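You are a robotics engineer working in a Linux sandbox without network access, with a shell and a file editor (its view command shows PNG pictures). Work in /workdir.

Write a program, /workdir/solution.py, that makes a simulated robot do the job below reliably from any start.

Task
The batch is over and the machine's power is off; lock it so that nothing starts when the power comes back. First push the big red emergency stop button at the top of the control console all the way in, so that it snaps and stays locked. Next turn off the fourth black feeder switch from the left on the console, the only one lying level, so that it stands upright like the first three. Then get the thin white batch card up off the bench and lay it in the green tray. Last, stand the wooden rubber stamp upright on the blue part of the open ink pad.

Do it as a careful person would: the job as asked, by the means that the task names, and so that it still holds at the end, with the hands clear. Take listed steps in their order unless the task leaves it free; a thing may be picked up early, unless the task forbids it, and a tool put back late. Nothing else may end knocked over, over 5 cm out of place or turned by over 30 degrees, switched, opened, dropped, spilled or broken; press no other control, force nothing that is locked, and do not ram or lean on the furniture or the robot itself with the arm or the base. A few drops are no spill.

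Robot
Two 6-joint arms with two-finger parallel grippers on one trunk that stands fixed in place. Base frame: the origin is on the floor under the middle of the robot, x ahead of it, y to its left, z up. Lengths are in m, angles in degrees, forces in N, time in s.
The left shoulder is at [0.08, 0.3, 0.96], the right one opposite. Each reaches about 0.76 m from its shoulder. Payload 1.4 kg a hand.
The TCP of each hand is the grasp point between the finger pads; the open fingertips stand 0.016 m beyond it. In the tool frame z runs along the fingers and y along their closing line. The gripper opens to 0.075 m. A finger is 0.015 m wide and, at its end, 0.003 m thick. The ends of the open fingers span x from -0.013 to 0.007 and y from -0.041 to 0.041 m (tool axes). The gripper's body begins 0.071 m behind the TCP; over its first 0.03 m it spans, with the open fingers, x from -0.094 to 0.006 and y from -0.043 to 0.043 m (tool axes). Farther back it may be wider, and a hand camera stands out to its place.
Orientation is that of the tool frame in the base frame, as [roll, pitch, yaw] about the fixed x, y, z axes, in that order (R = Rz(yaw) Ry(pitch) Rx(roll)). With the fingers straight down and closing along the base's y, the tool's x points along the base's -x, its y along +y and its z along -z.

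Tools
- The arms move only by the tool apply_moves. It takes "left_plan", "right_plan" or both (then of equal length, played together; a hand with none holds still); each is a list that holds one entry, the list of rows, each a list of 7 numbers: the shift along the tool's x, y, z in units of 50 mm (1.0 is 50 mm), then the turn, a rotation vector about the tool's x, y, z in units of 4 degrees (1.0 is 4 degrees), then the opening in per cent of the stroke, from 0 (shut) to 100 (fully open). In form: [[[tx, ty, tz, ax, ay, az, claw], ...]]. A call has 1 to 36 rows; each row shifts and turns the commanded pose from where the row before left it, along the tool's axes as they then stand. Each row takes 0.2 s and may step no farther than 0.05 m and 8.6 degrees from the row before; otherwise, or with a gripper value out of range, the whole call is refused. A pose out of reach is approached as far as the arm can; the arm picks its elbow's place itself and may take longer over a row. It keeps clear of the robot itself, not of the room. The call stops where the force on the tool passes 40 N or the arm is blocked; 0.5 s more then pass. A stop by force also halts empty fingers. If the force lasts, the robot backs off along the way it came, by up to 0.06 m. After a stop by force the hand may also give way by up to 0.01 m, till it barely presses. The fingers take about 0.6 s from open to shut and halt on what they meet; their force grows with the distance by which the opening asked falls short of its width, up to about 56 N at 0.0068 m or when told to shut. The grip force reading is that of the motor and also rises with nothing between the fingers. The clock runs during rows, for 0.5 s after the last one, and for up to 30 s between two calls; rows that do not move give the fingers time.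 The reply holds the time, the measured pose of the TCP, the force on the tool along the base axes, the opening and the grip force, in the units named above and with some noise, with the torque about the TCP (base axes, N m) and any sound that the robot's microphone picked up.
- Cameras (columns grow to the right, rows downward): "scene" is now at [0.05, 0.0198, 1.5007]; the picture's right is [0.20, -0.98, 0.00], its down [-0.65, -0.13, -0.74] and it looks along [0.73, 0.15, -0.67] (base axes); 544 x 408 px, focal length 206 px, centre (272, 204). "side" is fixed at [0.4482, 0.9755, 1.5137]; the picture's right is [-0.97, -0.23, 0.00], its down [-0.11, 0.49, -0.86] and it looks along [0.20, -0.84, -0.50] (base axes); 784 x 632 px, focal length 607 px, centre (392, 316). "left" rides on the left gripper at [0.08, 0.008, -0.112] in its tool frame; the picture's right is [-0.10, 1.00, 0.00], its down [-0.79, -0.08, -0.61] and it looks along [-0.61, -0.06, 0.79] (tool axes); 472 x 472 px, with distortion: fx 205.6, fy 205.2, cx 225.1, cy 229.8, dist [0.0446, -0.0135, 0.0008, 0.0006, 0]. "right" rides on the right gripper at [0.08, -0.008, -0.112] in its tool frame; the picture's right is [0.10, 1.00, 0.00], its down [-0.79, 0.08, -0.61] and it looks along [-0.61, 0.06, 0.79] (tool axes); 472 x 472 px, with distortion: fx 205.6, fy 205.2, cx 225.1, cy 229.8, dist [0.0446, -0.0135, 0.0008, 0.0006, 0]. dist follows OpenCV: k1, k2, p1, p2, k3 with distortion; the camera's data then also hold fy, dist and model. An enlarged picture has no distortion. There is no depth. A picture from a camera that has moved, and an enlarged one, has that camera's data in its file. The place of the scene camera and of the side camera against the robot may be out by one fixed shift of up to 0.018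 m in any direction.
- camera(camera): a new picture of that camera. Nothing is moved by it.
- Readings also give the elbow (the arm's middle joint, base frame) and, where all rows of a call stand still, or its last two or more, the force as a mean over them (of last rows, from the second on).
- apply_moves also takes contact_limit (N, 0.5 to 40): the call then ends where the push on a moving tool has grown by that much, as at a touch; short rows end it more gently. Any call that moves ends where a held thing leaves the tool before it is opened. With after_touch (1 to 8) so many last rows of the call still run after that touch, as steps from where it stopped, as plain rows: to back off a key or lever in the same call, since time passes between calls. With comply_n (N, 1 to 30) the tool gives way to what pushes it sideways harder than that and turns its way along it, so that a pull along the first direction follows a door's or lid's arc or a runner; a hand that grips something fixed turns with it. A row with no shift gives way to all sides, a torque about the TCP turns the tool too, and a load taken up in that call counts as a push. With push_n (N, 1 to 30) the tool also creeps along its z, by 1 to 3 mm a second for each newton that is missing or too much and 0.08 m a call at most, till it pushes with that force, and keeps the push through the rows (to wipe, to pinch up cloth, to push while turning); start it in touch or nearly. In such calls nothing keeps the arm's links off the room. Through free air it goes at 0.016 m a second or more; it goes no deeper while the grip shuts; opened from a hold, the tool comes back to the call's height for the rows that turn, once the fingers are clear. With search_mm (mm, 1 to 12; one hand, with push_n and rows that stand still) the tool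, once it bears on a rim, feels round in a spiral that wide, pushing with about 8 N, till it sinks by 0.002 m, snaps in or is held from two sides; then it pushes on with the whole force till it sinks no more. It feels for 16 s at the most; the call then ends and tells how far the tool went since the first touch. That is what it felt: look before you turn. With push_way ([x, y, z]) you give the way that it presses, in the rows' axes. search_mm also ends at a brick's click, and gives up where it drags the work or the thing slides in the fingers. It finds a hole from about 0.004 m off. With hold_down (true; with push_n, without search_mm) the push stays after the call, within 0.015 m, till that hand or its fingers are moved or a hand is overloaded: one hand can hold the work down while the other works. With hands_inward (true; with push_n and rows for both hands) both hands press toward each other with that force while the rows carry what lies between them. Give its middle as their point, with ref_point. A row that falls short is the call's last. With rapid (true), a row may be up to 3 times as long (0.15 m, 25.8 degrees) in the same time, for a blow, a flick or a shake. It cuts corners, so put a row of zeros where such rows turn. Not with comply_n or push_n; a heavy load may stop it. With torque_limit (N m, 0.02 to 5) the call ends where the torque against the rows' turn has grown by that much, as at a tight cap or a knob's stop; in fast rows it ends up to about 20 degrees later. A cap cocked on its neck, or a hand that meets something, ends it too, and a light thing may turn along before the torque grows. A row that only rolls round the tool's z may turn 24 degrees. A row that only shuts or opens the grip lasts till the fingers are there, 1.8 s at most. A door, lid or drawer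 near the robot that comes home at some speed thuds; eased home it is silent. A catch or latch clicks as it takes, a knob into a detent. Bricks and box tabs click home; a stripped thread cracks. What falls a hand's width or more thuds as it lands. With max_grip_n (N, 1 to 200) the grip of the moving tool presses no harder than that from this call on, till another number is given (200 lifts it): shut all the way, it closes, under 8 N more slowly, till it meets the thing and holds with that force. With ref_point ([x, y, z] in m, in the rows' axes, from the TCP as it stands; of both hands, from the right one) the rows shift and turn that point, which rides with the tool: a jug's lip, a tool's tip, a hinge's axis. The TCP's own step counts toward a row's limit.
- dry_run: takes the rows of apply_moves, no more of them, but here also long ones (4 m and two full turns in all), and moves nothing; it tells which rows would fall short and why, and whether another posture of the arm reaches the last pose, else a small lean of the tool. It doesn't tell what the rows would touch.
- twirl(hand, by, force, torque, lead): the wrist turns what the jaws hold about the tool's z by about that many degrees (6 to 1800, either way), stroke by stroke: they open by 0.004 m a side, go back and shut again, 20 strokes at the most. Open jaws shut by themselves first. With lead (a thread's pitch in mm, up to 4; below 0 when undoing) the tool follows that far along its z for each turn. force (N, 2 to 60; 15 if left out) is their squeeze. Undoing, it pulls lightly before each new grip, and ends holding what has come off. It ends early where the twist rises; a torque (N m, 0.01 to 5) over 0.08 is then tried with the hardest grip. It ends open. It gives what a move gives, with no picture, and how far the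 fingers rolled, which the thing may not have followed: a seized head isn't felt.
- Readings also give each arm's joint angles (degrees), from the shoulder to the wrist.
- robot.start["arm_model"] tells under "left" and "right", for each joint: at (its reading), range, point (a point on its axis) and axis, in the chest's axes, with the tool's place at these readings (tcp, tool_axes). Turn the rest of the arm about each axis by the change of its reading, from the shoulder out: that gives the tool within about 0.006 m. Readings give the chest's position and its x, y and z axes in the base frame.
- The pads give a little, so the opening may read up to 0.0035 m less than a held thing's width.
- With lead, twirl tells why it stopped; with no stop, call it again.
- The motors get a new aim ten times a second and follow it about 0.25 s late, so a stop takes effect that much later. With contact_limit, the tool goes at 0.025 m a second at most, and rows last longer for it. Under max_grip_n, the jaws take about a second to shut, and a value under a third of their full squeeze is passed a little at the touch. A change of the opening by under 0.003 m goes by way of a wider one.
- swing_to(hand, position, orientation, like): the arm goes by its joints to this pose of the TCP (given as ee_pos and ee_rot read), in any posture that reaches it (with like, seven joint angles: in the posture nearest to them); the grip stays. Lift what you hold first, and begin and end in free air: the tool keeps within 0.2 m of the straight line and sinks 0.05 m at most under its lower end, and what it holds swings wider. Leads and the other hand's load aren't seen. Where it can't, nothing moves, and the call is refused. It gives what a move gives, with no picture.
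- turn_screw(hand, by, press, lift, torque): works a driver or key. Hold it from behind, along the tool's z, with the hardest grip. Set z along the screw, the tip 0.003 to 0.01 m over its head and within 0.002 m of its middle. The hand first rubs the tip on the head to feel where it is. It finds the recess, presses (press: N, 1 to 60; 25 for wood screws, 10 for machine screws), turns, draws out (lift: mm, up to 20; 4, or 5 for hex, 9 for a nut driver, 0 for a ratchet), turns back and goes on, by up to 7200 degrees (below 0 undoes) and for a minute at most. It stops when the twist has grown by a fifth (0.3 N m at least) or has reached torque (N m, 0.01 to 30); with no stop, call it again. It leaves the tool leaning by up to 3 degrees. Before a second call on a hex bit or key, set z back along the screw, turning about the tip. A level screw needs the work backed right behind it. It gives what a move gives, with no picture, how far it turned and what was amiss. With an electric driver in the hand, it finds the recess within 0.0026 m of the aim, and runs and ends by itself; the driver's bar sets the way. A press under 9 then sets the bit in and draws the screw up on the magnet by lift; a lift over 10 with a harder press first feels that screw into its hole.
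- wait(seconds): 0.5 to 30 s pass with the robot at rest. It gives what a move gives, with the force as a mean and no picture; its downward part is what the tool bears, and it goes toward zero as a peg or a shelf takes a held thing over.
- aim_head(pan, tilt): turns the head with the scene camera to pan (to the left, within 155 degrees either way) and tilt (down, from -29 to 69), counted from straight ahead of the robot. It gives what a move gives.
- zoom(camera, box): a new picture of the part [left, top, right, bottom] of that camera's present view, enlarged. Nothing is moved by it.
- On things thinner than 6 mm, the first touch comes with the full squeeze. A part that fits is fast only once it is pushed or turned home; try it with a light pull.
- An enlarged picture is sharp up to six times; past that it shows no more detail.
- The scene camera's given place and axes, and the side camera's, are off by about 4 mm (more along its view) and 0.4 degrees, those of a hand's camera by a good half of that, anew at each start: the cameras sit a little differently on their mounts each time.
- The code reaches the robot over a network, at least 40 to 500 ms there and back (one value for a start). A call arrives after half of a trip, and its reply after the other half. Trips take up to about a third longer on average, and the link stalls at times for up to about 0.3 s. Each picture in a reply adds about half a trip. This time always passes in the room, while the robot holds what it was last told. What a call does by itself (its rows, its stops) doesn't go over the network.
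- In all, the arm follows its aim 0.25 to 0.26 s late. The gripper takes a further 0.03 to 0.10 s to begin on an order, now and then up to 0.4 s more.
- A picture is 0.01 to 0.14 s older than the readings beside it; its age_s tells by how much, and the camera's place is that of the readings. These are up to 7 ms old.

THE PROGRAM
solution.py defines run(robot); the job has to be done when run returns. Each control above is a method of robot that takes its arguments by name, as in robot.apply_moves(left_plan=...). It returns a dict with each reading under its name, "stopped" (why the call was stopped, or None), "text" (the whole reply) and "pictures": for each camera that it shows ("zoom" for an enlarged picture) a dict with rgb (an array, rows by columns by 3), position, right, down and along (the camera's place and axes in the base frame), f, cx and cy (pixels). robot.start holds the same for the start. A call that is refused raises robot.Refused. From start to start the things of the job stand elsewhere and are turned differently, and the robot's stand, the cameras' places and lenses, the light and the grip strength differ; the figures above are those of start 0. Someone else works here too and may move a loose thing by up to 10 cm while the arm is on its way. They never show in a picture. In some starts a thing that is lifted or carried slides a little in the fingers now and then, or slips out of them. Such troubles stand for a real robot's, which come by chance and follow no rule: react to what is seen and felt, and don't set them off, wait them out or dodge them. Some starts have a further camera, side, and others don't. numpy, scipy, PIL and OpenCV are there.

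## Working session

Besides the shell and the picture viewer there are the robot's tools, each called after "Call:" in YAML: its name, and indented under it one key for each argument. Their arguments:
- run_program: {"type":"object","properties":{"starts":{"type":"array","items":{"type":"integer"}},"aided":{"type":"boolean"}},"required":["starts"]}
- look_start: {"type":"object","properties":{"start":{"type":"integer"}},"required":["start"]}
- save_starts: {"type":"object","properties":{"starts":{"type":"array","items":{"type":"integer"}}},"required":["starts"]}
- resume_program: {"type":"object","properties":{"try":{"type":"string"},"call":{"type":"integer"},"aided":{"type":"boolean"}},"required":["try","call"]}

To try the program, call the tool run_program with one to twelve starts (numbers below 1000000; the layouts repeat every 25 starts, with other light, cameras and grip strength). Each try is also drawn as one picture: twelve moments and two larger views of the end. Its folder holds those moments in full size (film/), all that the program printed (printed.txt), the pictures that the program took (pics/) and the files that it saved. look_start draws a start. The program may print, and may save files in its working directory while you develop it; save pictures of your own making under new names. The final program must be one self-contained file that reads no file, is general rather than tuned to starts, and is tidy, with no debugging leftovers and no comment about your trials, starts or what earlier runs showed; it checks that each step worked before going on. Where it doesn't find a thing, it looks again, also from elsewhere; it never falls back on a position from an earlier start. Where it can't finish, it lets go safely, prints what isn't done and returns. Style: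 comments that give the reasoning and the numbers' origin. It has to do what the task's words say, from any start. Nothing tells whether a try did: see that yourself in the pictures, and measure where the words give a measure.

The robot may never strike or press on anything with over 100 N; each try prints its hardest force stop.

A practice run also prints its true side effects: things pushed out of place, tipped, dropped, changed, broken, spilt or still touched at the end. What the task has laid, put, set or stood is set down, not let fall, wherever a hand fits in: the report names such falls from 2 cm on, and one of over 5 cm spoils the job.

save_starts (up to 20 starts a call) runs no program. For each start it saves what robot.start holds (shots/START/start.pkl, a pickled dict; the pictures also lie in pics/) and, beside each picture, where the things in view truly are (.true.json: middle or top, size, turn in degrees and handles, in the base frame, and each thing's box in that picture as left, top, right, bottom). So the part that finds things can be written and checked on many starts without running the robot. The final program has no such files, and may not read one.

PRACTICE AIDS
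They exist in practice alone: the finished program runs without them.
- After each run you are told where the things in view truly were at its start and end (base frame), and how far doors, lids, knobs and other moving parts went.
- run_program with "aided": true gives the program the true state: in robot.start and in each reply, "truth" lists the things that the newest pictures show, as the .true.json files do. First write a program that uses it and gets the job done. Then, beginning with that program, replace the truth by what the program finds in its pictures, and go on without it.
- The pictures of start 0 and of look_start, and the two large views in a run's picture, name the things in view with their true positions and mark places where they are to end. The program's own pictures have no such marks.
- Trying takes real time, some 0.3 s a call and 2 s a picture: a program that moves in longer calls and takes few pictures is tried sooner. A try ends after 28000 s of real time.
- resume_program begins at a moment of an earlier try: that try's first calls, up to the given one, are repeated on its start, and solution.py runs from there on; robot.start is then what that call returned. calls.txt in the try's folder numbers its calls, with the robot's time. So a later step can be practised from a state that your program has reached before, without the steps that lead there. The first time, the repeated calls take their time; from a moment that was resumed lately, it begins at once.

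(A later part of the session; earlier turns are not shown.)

```bash
cd /workdir; cat src/g_card.py src/h_stamp.py; cat dev/debug.py dev/build.sh dev/tr.sh dev/ed.py dev/env.py dev/x2.py
```

```text
# ---------------------------------------------------------------------------- the card
# It is too thin to be picked off the bench, and it must not be squeezed edge to edge. So a
# fingertip slides it over the bench's edge, and the hand pinches the overhang face to face.

CARD_INSET = 0.014  # its middle stays this far from the edge, so that it cannot tip off
PINCH_OPENING, RELEASE_OPENING = 0.024, 0.012
CARD_CORNERS = slab(CARD, [0.0])
CARD_POINTS = box(np.linspace(-1, 1, 9), np.linspace(-1, 1, 6), [0]) * [*CARD, 0]
TRAY_INSIDE = TRAY - 0.003
TRAY_WALLS = [((-0.0865, 0.0865), ys, (0, TRAY_HEIGHT)) for ys in ((-0.063, -0.054), (0.054, 0.063))]
TRAY_WALLS += [(xs, (-0.057, 0.057), (0, TRAY_HEIGHT)) for xs in ((-0.0865, -0.0835), (0.0835, 0.0865))]


def card_balls(held):
    """Spheres over the card as it lies in the hand."""
    points = held(box(np.linspace(-0.054, 0.054, 5), (-0.028, 0, 0.028), [0]))
    return np.column_stack([points, np.full(len(points), 0.012)])


def card_radius(angle):
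    """From the card's middle to its rim, at an angle to its long side."""
    angle = np.radians(angle)
    return 1 / np.maximum(np.abs(np.cos(angle)) / CARD[0], np.abs(np.sin(angle)) / CARD[1])


def pinch_pose(card, angle, pitch, roll, bite=0.022):
    """The fingers above and below the card, pointing at its middle and a bite in from its rim."""
    ahead = card.R @ rz(angle)
    tips = card.p - ahead[..., 0] * np.expand_dims(card_radius(angle) - bite, -1)
    return fingertips_at(tips, ahead @ ry(90 + pitch) @ rz(roll))


def lay_pose(room, arm, held):
    """Rating and pose of the flattest way to hold the card in the tray, its far end down."""
    tray, hand = room.things["tray"], held.inverse()
    turn, skew, tilt, along, across = combinations(
        (0, 180, 6, -6, 174, 186), range(-45, 46, 15), range(15, 71, 5), (-1, 0, 1), (-1, 0, 1))
    # Lying flat it keeps 8 mm from the walls; it is tilted up about its far corner or side.
    corners = Pose(R=rz(turn))(CARD_CORNERS)
    shift = np.stack([along, across], 1) * (TRAY_INSIDE - 0.008 - corners.max(1)[:, :2])
    downhill = rz(turn + heading(hand.R[:, 2]) + skew)
    foot = corners[np.arange(len(turn)), apply(corners, downhill[..., 0]).argmax(1)]
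    tilting = downhill @ ry(tilt) @ np.swapaxes(downhill, 1, 2)
    middle = np.column_stack([shift, np.full(len(turn), TRAY_FLOOR)])
    cards = Pose(middle + foot - apply(tilting, foot), tilting @ rz(turn))
    inside = (np.abs(cards(CARD_CORNERS)[..., :2]) < TRAY_INSIDE - 0.007).all((1, 2))
    cards = cards[inside & (arm.leeway(arm.solve(tray * cards * hand)) > 3)]
    balls = hand_balls(RELEASE_OPENING, arm.side)
    walls = [(Pose(), ranges) for ranges in TRAY_WALLS]
    gaps = (distances((cards * hand)(balls[:, :3]), walls) - balls[:, 3]).min(1)
    merit = np.where(gaps > 0.001, 100 * np.minimum(gaps, 0.008) - 80 * cards.p[:, 2], -np.inf)
    best = np.argsort(-merit)[:60]
    if not len(best):
        return -np.inf, None
    poses = tray * cards[best] * hand
    ratings = merit[best] + room.rate(arm, [poses, poses.shifted(0.05 * UP)], skip=["tray"],
                                      width=RELEASE_OPENING, load=NO_LOAD, touching=True)
    return ratings.max(), poses[ratings.argmax()]


class Pinches:
    """The ways to pinch a card at the edge, every 10 degrees, and to turn it there by so much."""

    def __init__(self, room, card, turn=0):
        self.card, self.turn = card, turn
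        square = 10 * round((room.console.yaw - card.yaw) / 10)
        self.angle, self.pitch, self.roll = combinations(
            square + np.arange(-40, 41, 10), (0, 6, 12, 18), (90, -90))
        slant = wrap(card.yaw + self.angle - room.console.yaw)
        slant = np.radians(np.minimum(np.maximum(np.abs(slant), np.abs(slant + turn)), 80))
        # The fingertips, 15 mm wide, stop 4 mm short of the bench.
        inset = room.inset(card.p)
        free = card_radius(self.angle) - (inset + 0.004) / np.cos(slant) - 0.007 * np.tan(slant)
        self.bite = np.minimum(free, 0.022)
        stations = []
        for part in {0, turn / 2, turn}:
            pose = pinch_pose(card * Pose(R=rz(part)), self.angle, self.pitch, self.roll, self.bite)
            back = pose * Pose([0, 0, -0.035])
            stations += [pose, back, back.shifted(0.06 * UP), pose.shifted(0.06 * UP)]
        merit = np.where(self.bite > 0.011, 60 * self.bite - self.pitch / 30, -np.inf)
        self.rating = {arm: merit + room.rate(arm, stations, width=PINCH_OPENING, touching=True)
                       for arm in room.arms}


class Lays(dict):
    """Ratings of laying the card by arm, angle of the pinch and roll, worked out as needed."""

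    def __init__(self, room):
        super().__init__()
        self.room = room

    def __missing__(self, key):
        arm, angle, roll = key
        self[key] = lay_pose(self.room, arm, pinch_pose(Pose(), angle, 0, roll).inverse())[0]
        return self[key]

    def after(self, pinches, arm):
        """Ratings of the pinches together with the laying that follows."""
        return np.array([rating + self[arm, angle % 180, roll] if rating > 0 else -np.inf
                         for rating, angle, roll
                         in zip(pinches.rating[arm], pinches.angle, pinches.roll)])

    def prospect(self, card):
        """The best that can be done with a card that lies so; less if it must be turned first."""
        pinches = Pinches(self.room, card)
        return max(max(self.after(pinches, arm).max(), pinches.rating[arm].max() - 3)
                   for arm in self.room.arms)


def slide_card(room, lays):
    """Press a fingertip on the card and draw it to the edge. It does not turn on the way."""
    console, card = room.console, room.things["card"]
    inward = console.R[:, 0]
    loose = room.obstacles()[len(FIXTURES):]
    options = []
    for aside in (0, -0.04, 0.04, -0.08, 0.08, -0.12, 0.12):
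        place = console([BENCH_FRONT + CARD_INSET, console.local(card.p)[1] + aside, BENCH_Z])
        way = Pose(np.linspace(card.p, place, 12), card.R)
        gaps = distances(way(CARD_POINTS) + 0.002 * UP, loose).min(1)
        if gaps.min() >= min(0.008, gaps[0] - 0.001) and console.local(place)[1] < BENCH_LEFT - 0.06:
            merit = lays.prospect(way[-1]) + 50 * min(gaps[3:].min(), 0.025) - 4 * abs(aside)
            options.append((merit, place))
    merit, place = max(options, key=lambda option: option[0], default=(-np.inf, None))
    if merit == -np.inf:
        raise Trouble("the card has no free way to the bench's edge")

    # The fingertip presses 20 mm behind the card's middle, so it stays well on the bench.
    yaw, pitch, roll = combinations(range(-90, 91, 15), (180, 170, 160, 150, 140), (0, 60, -60))
    axes = console.R @ rz(yaw) @ ry(pitch) @ rz(roll)

    def press(middle, axes, height):
        return fingertips_at(middle + 0.02 * inward + height * UP, axes)

    stations = [press(card.p, axes, 0.07), press(card.p, axes, -0.005), press(place, axes, -0.005),
                press(place, axes, 0.04), press((card.p + place) / 2, axes, 0)]
    arm, i = room.choose("the card", lambda arm: room.rate(arm, stations, width=0, touching=True)
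                         - (180 - pitch) / 60 - np.abs(yaw) / 300 - np.abs(roll) / 200)
    room.take(arm, stations[0][i], 0.0)
    card = room.confirm(arm, "card", 0.015)
    arm.line(press(card.p, axes[i], 0.025))
    card = room.confirm(arm, "card", 0.015)
    for _ in range(4):
        # The arm is a spring: aiming 12 mm too low presses with about 7 N, and the hand then
        # trails by some 18 mm. Drawn faster than 15 mm a second, it slips on the card.
        aim, end = (press(middle, axes[i], -0.012) for middle in (card.p, place))
        arm.line(press(card.p, axes[i], 0.015))
        arm.line(aim, step=0.005, free=False)
        for _ in range(3):
            rest = (end.p - arm.pose.p) * [1, 1, 0]
            if rest @ inward > -0.002 or (aim.p + rest - end.p) @ inward < -0.04:
                break
            arm.line(aim.shifted(rest), step=0.003, start=aim, free=False)
            aim = aim.shifted(rest)
        arm.line(arm.pose.shifted(0.03 * UP), step=0.008, start=aim)
        card = room.sight(arm, "card", moved=True)
        if card is None or room.inset(card.p) < CARD_INSET + 0.003:
            return
        place = card.p + (CARD_INSET - room.inset(card.p)) * inward


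def pinch_card(room, arm, pinches, i):
    """Take the card and raise its near end; gives its pose in the hand."""
    angle, pitch, roll, bite = (values[i] for values in
                                (pinches.angle, pinches.pitch, pinches.roll, pinches.bite))
    behind = Pose([0, 0, -0.035])
    pose = pinch_pose(pinches.card, angle, pitch, roll, bite)
    room.take(arm, (pose * behind).shifted(0.06 * UP), PINCH_OPENING)
    card = room.confirm(arm, "card", 0.006)
    card = card * Pose(R=rz(180 * round(wrap(card.yaw - pinches.card.yaw) / 180)))
    pose = pinch_pose(card, angle, pitch, roll, bite)
    arm.line(pose * behind)
    arm.line(pose, step=0.004, start=pose * behind)
    # Tilt it about its far end to match the fingers, so that they do not bend it.
    held = pinch_pose(card, angle, 0, roll, bite).inverse() * card
    far = (CARD_CORNERS @ rz(angle)[:, 0]).max()
    hinge = card * Pose(R=rz(angle)) * Pose([far, 0, 0])
    raised = hinge * Pose(R=ry(pitch)) * hinge.inverse() * card
    if pitch:
        arm.line(raised * held.inverse(), step=0.004)
    arm.grip(0, max_grip_n=40)
    arm.load = card_balls(held)
    return held


def lay_card(room, arm, held):
    inward = room.console.R[:, 0]
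    arm.line(arm.pose.shifted(0.02 * UP), step=0.005)
    rating, pose = lay_pose(room, arm, held)
    room.carry(arm, pose.shifted(0.05 * UP))
    SHOT(room, 'hover', arm.pose.p); HANDSHOT(arm, 'hover'); TRUTH(room, 'hover'); T('held est', (arm.pose * held).p, (arm.pose * held).yaw)
    room.sight(arm, "tray")
    rating, pose = lay_pose(room, arm, held)
    arm.line(pose.shifted(0.03 * UP), step=0.005)
    arm.line(pose, step=0.003)
    SHOT(room, 'down', arm.pose.p); HANDSHOT(arm, 'down'); TRUTH(room, 'down'); T('held est', (arm.pose * held).p, (arm.pose * held).yaw)
    arm.grip(RELEASE_OPENING)
    arm.load = NO_LOAD
    SHOT(room, 'open', arm.pose.p); TRUTH(room, 'open')
    arm.line(pose * Pose([0, 0, -0.015]), step=0.003)
    TRUTH(room, 'back1')
    arm.line(pose * Pose([0, 0, -0.035]), step=0.003)
    SHOT(room, 'back', arm.pose.p); TRUTH(room, 'back')
    arm.line(arm.pose.shifted(0.05 * UP))
# ---------------------------------------------------------------------------- the stamp
# It is held by its round knob, which can be gripped from any side and under which it hangs
# upright. The block must lie along the pad, or it would stand on the pad's raised rim.

STAMP_OPENING = 0.062
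STAMP_BALLS = np.array([(x, y, 0.011, 0.012) for x in (-0.022, 0, 0.022) for y in (-0.007, 0.007)]
                       + [(0, 0, 0.035, 0.012)])


def stamp_move(room, stamp, targets, merits):
    """The best way to take the stamp to one of the targets: rating, arm, grip and target."""
    yaw, pitch = combinations(range(0, 360, 10), (180, 170, 160, 150, 140, 130, 122, 115))
    grips = Pose(stamp([0, 0, KNOB_HEIGHT]), rz(yaw) @ ry(pitch)) * Pose([0.003, 0, 0.002])
    best = (-np.inf, None, None, None)
    for arm in room.arms:
        i, j = combinations(np.flatnonzero(arm.leeway(arm.solve(grips)) > 3), range(len(merits)))
        picks, places = grips[i], targets[j] * stamp.inverse() * grips[i]
        merit = merits[j] - (180 - pitch[i]) / 80
        leeway = np.minimum(arm.leeway(arm.solve(picks)), arm.leeway(arm.solve(places)))
        k = np.argsort(-merit - np.minimum(leeway / 15, 1))
        k = k[leeway[k] > 3][:150]
        if len(k):
            stations = [pose[k].shifted(up * UP) for pose in (picks, places) for up in (0, 0.06)]
            ratings = merit[k] + room.rate(arm, stations, width=STAMP_OPENING, load=NO_LOAD,
                                           skip=["stamp"])
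            if ratings.max() > best[0]:
                k = k[ratings.argmax()]
                best = (ratings.max(), arm, picks[k], targets[j[k]])
    return best


def on_pad(room):
    """The stamp's poses on the blue part, with their merits; 16 degrees still leave 7 mm."""
    flip, turn = combinations((0, 180), (0, 8, -8, 16, -16))
    return room.things["pad"] * Pose(PAD_TOP * UP, rz(flip + turn)), -np.abs(turn) / 20


# ======== development only: tracing ========
import pickle as _pickle, time as _time
np.set_printoptions(precision=4, suppress=True, linewidth=200)
_trace = open('trace.txt', 'w')
_views = []; _moves = []
def T(*a): print(*a, file=_trace, flush=True)
def _wrap_read():
    old = Arm.send
    def send(self, aims, **o):
        import sys
        f = sys._getframe(1); names = []
        while f and len(names) < 4:
            if f.f_code.co_name not in ('send', 'follow', 'run', '<module>'): names.append(f.f_code.co_name)
            f = f.f_back
        r = old(self, aims, **o)
        extra = [l[:170] for l in self.reply['text'].split('\n') if not l.startswith(('t:', 'left_', 'right_', 'chest', 'head', 'left joints allow', 'right joints allow', 'truth'))]
        T('%6.1f' % self.reply['t'], self.name[0], '<'.join(names[:3]), len(aims), 'p', self.pose.p, 'lag', ((aims[-1].p - self.reading.p) * 1000).round(0), 'F', self.force.round(0), 'tq', self.reply[self.name + '_torque'], 'w', self.width, self.reply[self.name + '_finger_force'], o or '', extra or '')
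        return r
    Arm.send = send
    oldl = Arm.learn
    def learn(self, fit, truly, sigma):
        before = self.pose; r = oldl(self, fit, truly, sigma); d = self.pose.minus(before); e = r.minus(truly)
        T('   learn agree %.2f n %d' % (fit.agree, fit.count), 'tool moved', (d[:3] * 1000).round(1), np.degrees(d[3:]).round(1), 'left', (e[:3] * 1000).round(1), np.degrees(e[3:]).round(1), 'err', self.errors[:6].round(1), (self.errors[6:] * 1000).round(0))
        return r
    Arm.learn = learn
    oldn = Room.note
    def note(self, kind, pose, *a, **k):
        r = oldn(self, kind, pose, *a, **k); c = self.console.inverse() * r
        T('   note', kind, r.p, round(r.yaw), 'console frame', c.p[:2], round(c.yaw)); return r
    Room.note = note
    olds = search
    def s2(view, kind, *a):
        r = olds(view, kind, *a); T('   search', kind, 'f %d' % view.f[0], 'score %.2f' % r[0], r[1] and r[1].p, r[1] and round(r[1].yaw)); return r
    globals()['search'] = s2
    oldf = Fit.__init__
    def finit(self, view, parts, *a, **k):
        oldf(self, view, parts, *a, **k)
        T('   fit #%d' % len(_views), parts[0][0], 'agree %.2f n %d' % (self.agree, self.count))
        im = view.rgb.copy(); im[view.hidden] = im[view.hidden] // 2 + np.array([0, 0, 60], np.uint8)
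        if len(self.part) >= 12:
            for u, c in zip(view.project(self.pose(self.local)), self.close): cv2.circle(im, tuple(int(x) for x in np.round(u)), 1, (255, 0, 255) if c else (255, 255, 0), -1)
        cv2.imwrite('fit%02d.jpg' % len(_views), im[..., ::-1]); _views.append(0)
    Fit.__init__ = finit
    oldb = Room.choose
    def b2(self, what, rating_of, arms=None):
        got = {}
        def f(arm): got[arm.name] = np.asarray(rating_of(arm)); return got[arm.name]
        try: r = oldb(self, what, f, arms)
        finally: T('   choose', what, {k: (int(np.isfinite(v).sum()), len(v), round(float(v.max()), 2) if len(v) else None) for k, v in got.items()})
        return r
    Room.choose = b2
    oldfo = Arm.follow
    def follow(self, path, free=True, **o):
        q0 = self.read_joints.copy(); d0 = self.droop.copy(); r = oldfo(self, path, free, **o)
        _moves.append((self.name, free, r, q0, np.asarray(path)[-1] - self.errors[:6], self.backward(self.aim), self.read_joints.copy(), self.way.copy(), d0, self.aim_known)); _pickle.dump(_moves, open('moves.pkl', 'wb'))
        return r
    Arm.follow = follow
    oldt = Trouble.__init__
    def tinit(self, *a): T('!! Trouble', *a); oldt(self, *a)
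    Trouble.__init__ = tinit
_wrap_read()
def TRUTH(room, label, names=('index card',), zoom=None):
    r = room.robot.camera(camera='scene')
    for t in r.get('truth', []):
        if t['name'] in names: T('   TRUTH', label, {k: v for k, v in t.items() if k in ('name', 'centre', 'size', 'yaw', 'tilt', 'foot_top_z', 'top')})
def SHOT(room, label, point, size=0.13, cams=('scene', 'side')):
    for cam in cams:
        try:
            p = room.robot.start['pictures'].get(cam)
            if p is None: continue
            if cam == 'scene': p = picture(room.robot, cam)
            v = View(p); z = picture(room.robot, cam, Room.frame(v, point + size * BALL))
            cv2.imwrite('s_%s_%s.jpg' % (label, cam), np.asarray(z['rgb'])[..., ::-1])
        except room.robot.Refused as e: T('refused', e)
def HANDSHOT(arm, label):
    cv2.imwrite('s_%s_hand.jpg' % label, arm.view().rgb[..., ::-1])
#!/bin/bash
# build.sh [final | extra files...]
cd /workdir
if [ "$1" = final ]; then cat src/*.py > solution.py; else cat src/*.py dev/debug.py "$@" > solution.py; fi
python3 -m py_compile solution.py
#!/bin/bash
# tr.sh RUNDIR [from-pattern]
cd /workdir; R=${1:-$(ls -d runs/* | tail -1)}
sed -n "/${2:-.}/,\$p" $R/trace.txt | grep -v -e '  search' -e 'fit #' | sed "s/{'name': 'index card', //; s/, 'size[^]]*\]//; s/<_run_code//; s/<_run_module_as_main//; s/ err .*//; s/ tq \[[^]]*\]//" | cut -c1-${3:-190}
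def sub(f,a,b):
    f='/workdir/src/'+[x for x in __import__('os').listdir('/workdir/src') if x.startswith(f)][0]
    s=open(f).read(); assert s.count(a)==1,(f,a,s.count(a)); open(f,'w').write(s.replace(a,b))
def cut(f,a,b,new):
    f='/workdir/src/'+[x for x in __import__('os').listdir('/workdir/src') if x.startswith(f)][0]
    s=open(f).read(); i=s.index(a); j=s.index(b,i+1) if b else len(s); open(f,'w').write(s[:i]+new+s[j:])
import sys,glob,json,pickle,os
src=''.join(open(f).read() for f in sorted(glob.glob('/workdir/src/*.py')))
exec(compile(src,'src','exec'))
np.set_printoptions(precision=4,suppress=True,linewidth=170)
from PIL import Image
def load(path):
    d=json.load(open(path.replace('.png','.json')));d['rgb']=np.array(Image.open(path).convert('RGB'));return d
def true(s):
    T={}
    for f in glob.glob(f'/workdir/shots/{s%25}/pics/*.true.json'):
        for t in json.load(open(f))['things']:
            T[t['name']+('_top' if 'top' in t else '')]=t
    e=T['emergency stop'];n=np.array(e['axis']);n=n/np.linalg.norm(n)
    o={'console':Pose(np.array(e['centre'])+0.03*n,rz(np.degrees(np.arctan2(n[1],n[0]))))}
    for k,name in (('card','index card'),('tray','passed tray'),('stamp','rubber stamp'),('pad','ink pad_top')):
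        t=T[name];c=t.get('centre',t.get('top'));o[k]=Pose([c[0],c[1],0.88],rz(t['yaw']))
    return o
def rect(v,pose,x0,x1,y0,y1,res,z=0):
    X,Y=np.meshgrid(np.arange(x0,x1,res*np.sign(x1-x0)),np.arange(y0,y1,res*np.sign(y1-y0)))
    P=np.stack([X,Y,np.full(X.shape,z)],-1)
    uv=v.project(pose(P)).astype(np.float32)
    return cv2.remap(v.rgb,uv[...,0],uv[...,1],cv2.INTER_CUBIC)
def save(im,f='/workdir/pics/m.png'): cv2.imwrite(f,im[...,::-1])
def grid(ims,cols):
    h=max(i.shape[0] for i in ims);w=max(i.shape[1] for i in ims)
    W=np.zeros((h*((len(ims)+cols-1)//cols),w*cols,3),np.uint8)
    for k,i in enumerate(ims): W[k//cols*h:k//cols*h+i.shape[0],k%cols*w:k%cols*w+i.shape[1]]=i
    return W
def logs(pats=('005','006')):
    for p in pats:
        for f in sorted(glob.glob(f'/workdir/runs/{p}_*/log.pkl')):
            yield int(f.split('start')[1].split('/')[0].split('_')[0]),pickle.load(open(f,'rb'))
class Fake:
    def __init__(s,start): s.start=pickle.load(open(f'/workdir/shots/{start%25}/start.pkl','rb'))
def fake_room(s):
    room=Room(Fake(s));t=true(s);room.console=t.pop('console');room.things=t
    for a in room.arms: a.read_joints=PARKED.copy()
    return room
def run(robot):
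    room=Room(robot);room.fold_arms();room.find_console();T(room.console.p,room.console.yaw)
    v=room.head_view()
    for k in PARTS: room.spot(k,v)
    TRUTH(room,'start')
    lays=Lays(room)
    for k in range(3):
        slide_card(room,lays)
        for a in room.arms: room.park(a)
        TRUTH(room,'dragged')
        card=room.spot('card',room.head_view())
        T('edge',room.edge)
        if room.inset(card.p)<0.02: break
    SHOT(room,'dragged',card.p)
    P=Pinches(room,card)
    arm,i=room.choose('pinch',lambda arm: lays.after(P,arm))
    T('pinch',arm.name,P.angle[i],P.pitch[i],P.roll[i],P.bite[i])
    held=pinch_card(room,arm,P,i)
    SHOT(room,'pinch',card.p);HANDSHOT(arm,'pinch');TRUTH(room,'pinched');T('held est',(arm.pose*held).p)
    lay_card(room,arm,held)
    room.park(arm)
    SHOT(room,'end',room.things['tray'].p);TRUTH(room,'end')
```

View /workdir/start0/pics/000_side.png

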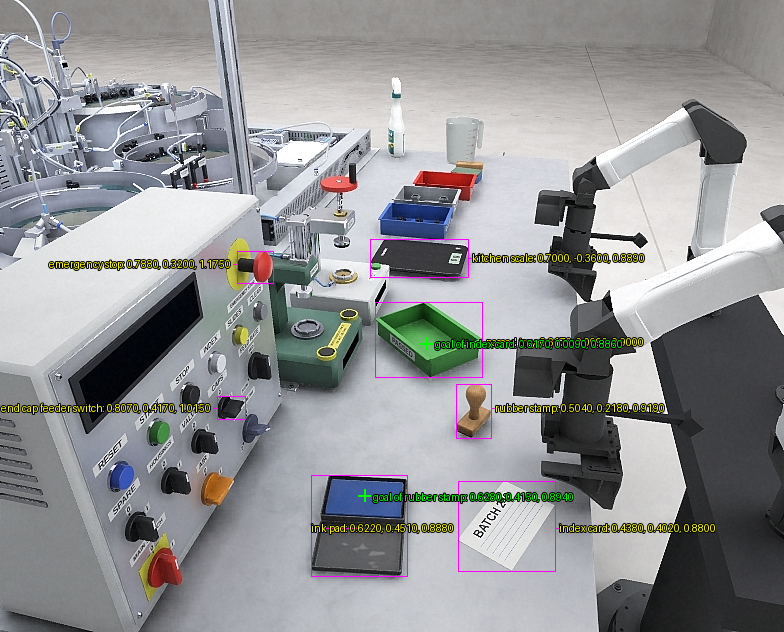

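```bash
cd /workdir; ls runs | tail -20; ls runs/014*|head -40; cat shots/0/pics/000_scene.true.json | head -c 3500; cat dev/mont.py
```

```text
003_start0
004_start0
005_start7
006_start1
006_start10
006_start11
006_start14
006_start6
006_start8
007_start7
008_start7
009_start1
010_start0
010_start4
011_start2
011_start4
012_start5
013_start5
014_start2
014_start4
runs/014_start2:
calls.txt
film
film.png
fit00.jpg
fit01.jpg
fit02.jpg
fit03.jpg
fit04.jpg
fit05.jpg
fit06.jpg
fit07.jpg
fit08.jpg
fit09.jpg
fit10.jpg
fit11.jpg
moves.pkl
pics
printed.txt
s_back_scene.jpg
s_back_side.jpg
s_down_hand.jpg
s_down_scene.jpg
s_down_side.jpg
s_dragged_scene.jpg
s_dragged_side.jpg
s_end_scene.jpg
s_end_side.jpg
s_hover_hand.jpg
s_hover_scene.jpg
s_hover_side.jpg
s_open_scene.jpg
s_open_side.jpg
s_pinch_hand.jpg
s_pinch_scene.jpg
s_pinch_side.jpg
solution.py
trace.txt

runs/014_start4:
{"time_s": 0.0, "things": [{"name": "emergency stop", "centre": [0.788, 0.32, 1.175], "handles": [[0.781, 0.32, 1.175]], "moves": "slides", "axis": [1.0, 0.0, 0.0], "now": 0.0, "shut_open": [0.0, 0.008], "box": [229, 129, 239, 140]}, {"name": "end cap feeder switch", "centre": [0.807, 0.417, 1.015], "handles": [[0.8, 0.417, 1.015]], "moves": "turns", "axis": [1.0, 0.0, 0.0], "pivot": [0.818, 0.417, 1.015], "now": 90.0, "shut_open": [0.0, 90.0], "box": [215, 161, 223, 168]}, {"name": "index card", "centre": [0.438, 0.402, 0.88], "size": [0.127, 0.076, 0.001], "yaw": -113.0, "tilt": 0, "foot_top_z": [0.88, 0.881], "box": [171, 243, 186, 259]}, {"name": "passed tray", "centre": [0.617, 0.009, 0.9], "size": [0.173, 0.126, 0.04], "yaw": 137.0, "tilt": 0, "foot_top_z": [0.88, 0.92], "box": [277, 206, 332, 250]}, {"name": "rubber stamp", "centre": [0.504, 0.218, 0.919], "size": [0.062, 0.032, 0.078], "yaw": 67.0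, "tilt": 0, "foot_top_z": [0.88, 0.958], "handles": [[0.504, 0.218, 0.941]], "box": [235, 229, 253, 250]}, {"name": "ink pad", "top": [0.628, 0.415, 0.894], "size": [0.096, 0.058], "yaw": 9.0}, {"name": "tools drawer", "centre": [0.581, 0.32, 0.766], "handles": [[0.325, 0.32, 0.805]], "moves": "slides", "axis": [-1.0, 0.0, 0.0], "now": 0.0, "shut_open": [0.0, 0.4], "box": [145, 275, 281, 307]}, {"name": "ink pad", "centre": [0.622, 0.451, 0.888], "size": [0.11, 0.144, 0.016], "yaw": 9.0, "tilt": 0, "foot_top_z": [0.88, 0.896], "box": [184, 202, 220, 219]}, {"name": "keys drawer", "centre": [0.581, 0.32, 0.651], "handles": [[0.325, 0.32, 0.69]], "moves": "slides", "axis": [-1.0, 0.0, 0.0], "now": 0.0, "shut_open": [0.0, 0.4], "box": [149, 280, 281, 319]}, {"name": "kitchen scale", "centre": [0.7, -0.36, 0.889], "size": [0.17, 0.22, 0.018], "yaw": -90.0, "tilt": 0, "foot_top_z": [0.88, 0.898], "box": [373, 205, 430, 251]}]}import sys
from PIL import Image, ImageDraw
def mont(files,out,cols=3,size=None):
    ims=[Image.open(f).convert('RGB') for f in files]
    if size: ims=[m.resize((size,int(m.height*size/m.width)),Image.LANCZOS) for m in ims]
    w=max(m.width for m in ims);h=max(m.height for m in ims)
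    cols=min(cols,len(ims))
    W=Image.new('RGB',(w*cols,h*((len(ims)+cols-1)//cols)))
    for i,(m,f) in enumerate(zip(ims,files)):
        ImageDraw.Draw(m).text((3,3),f.replace('runs/','').replace('pics/','')[-40:],fill=(255,0,255))
        W.paste(m,(i%cols*w,i//cols*h))
    W.save(out)
if __name__=='__main__':
    mont(sys.argv[3:],'/workdir/pics/m.png',int(sys.argv[1]),int(sys.argv[2]))
```

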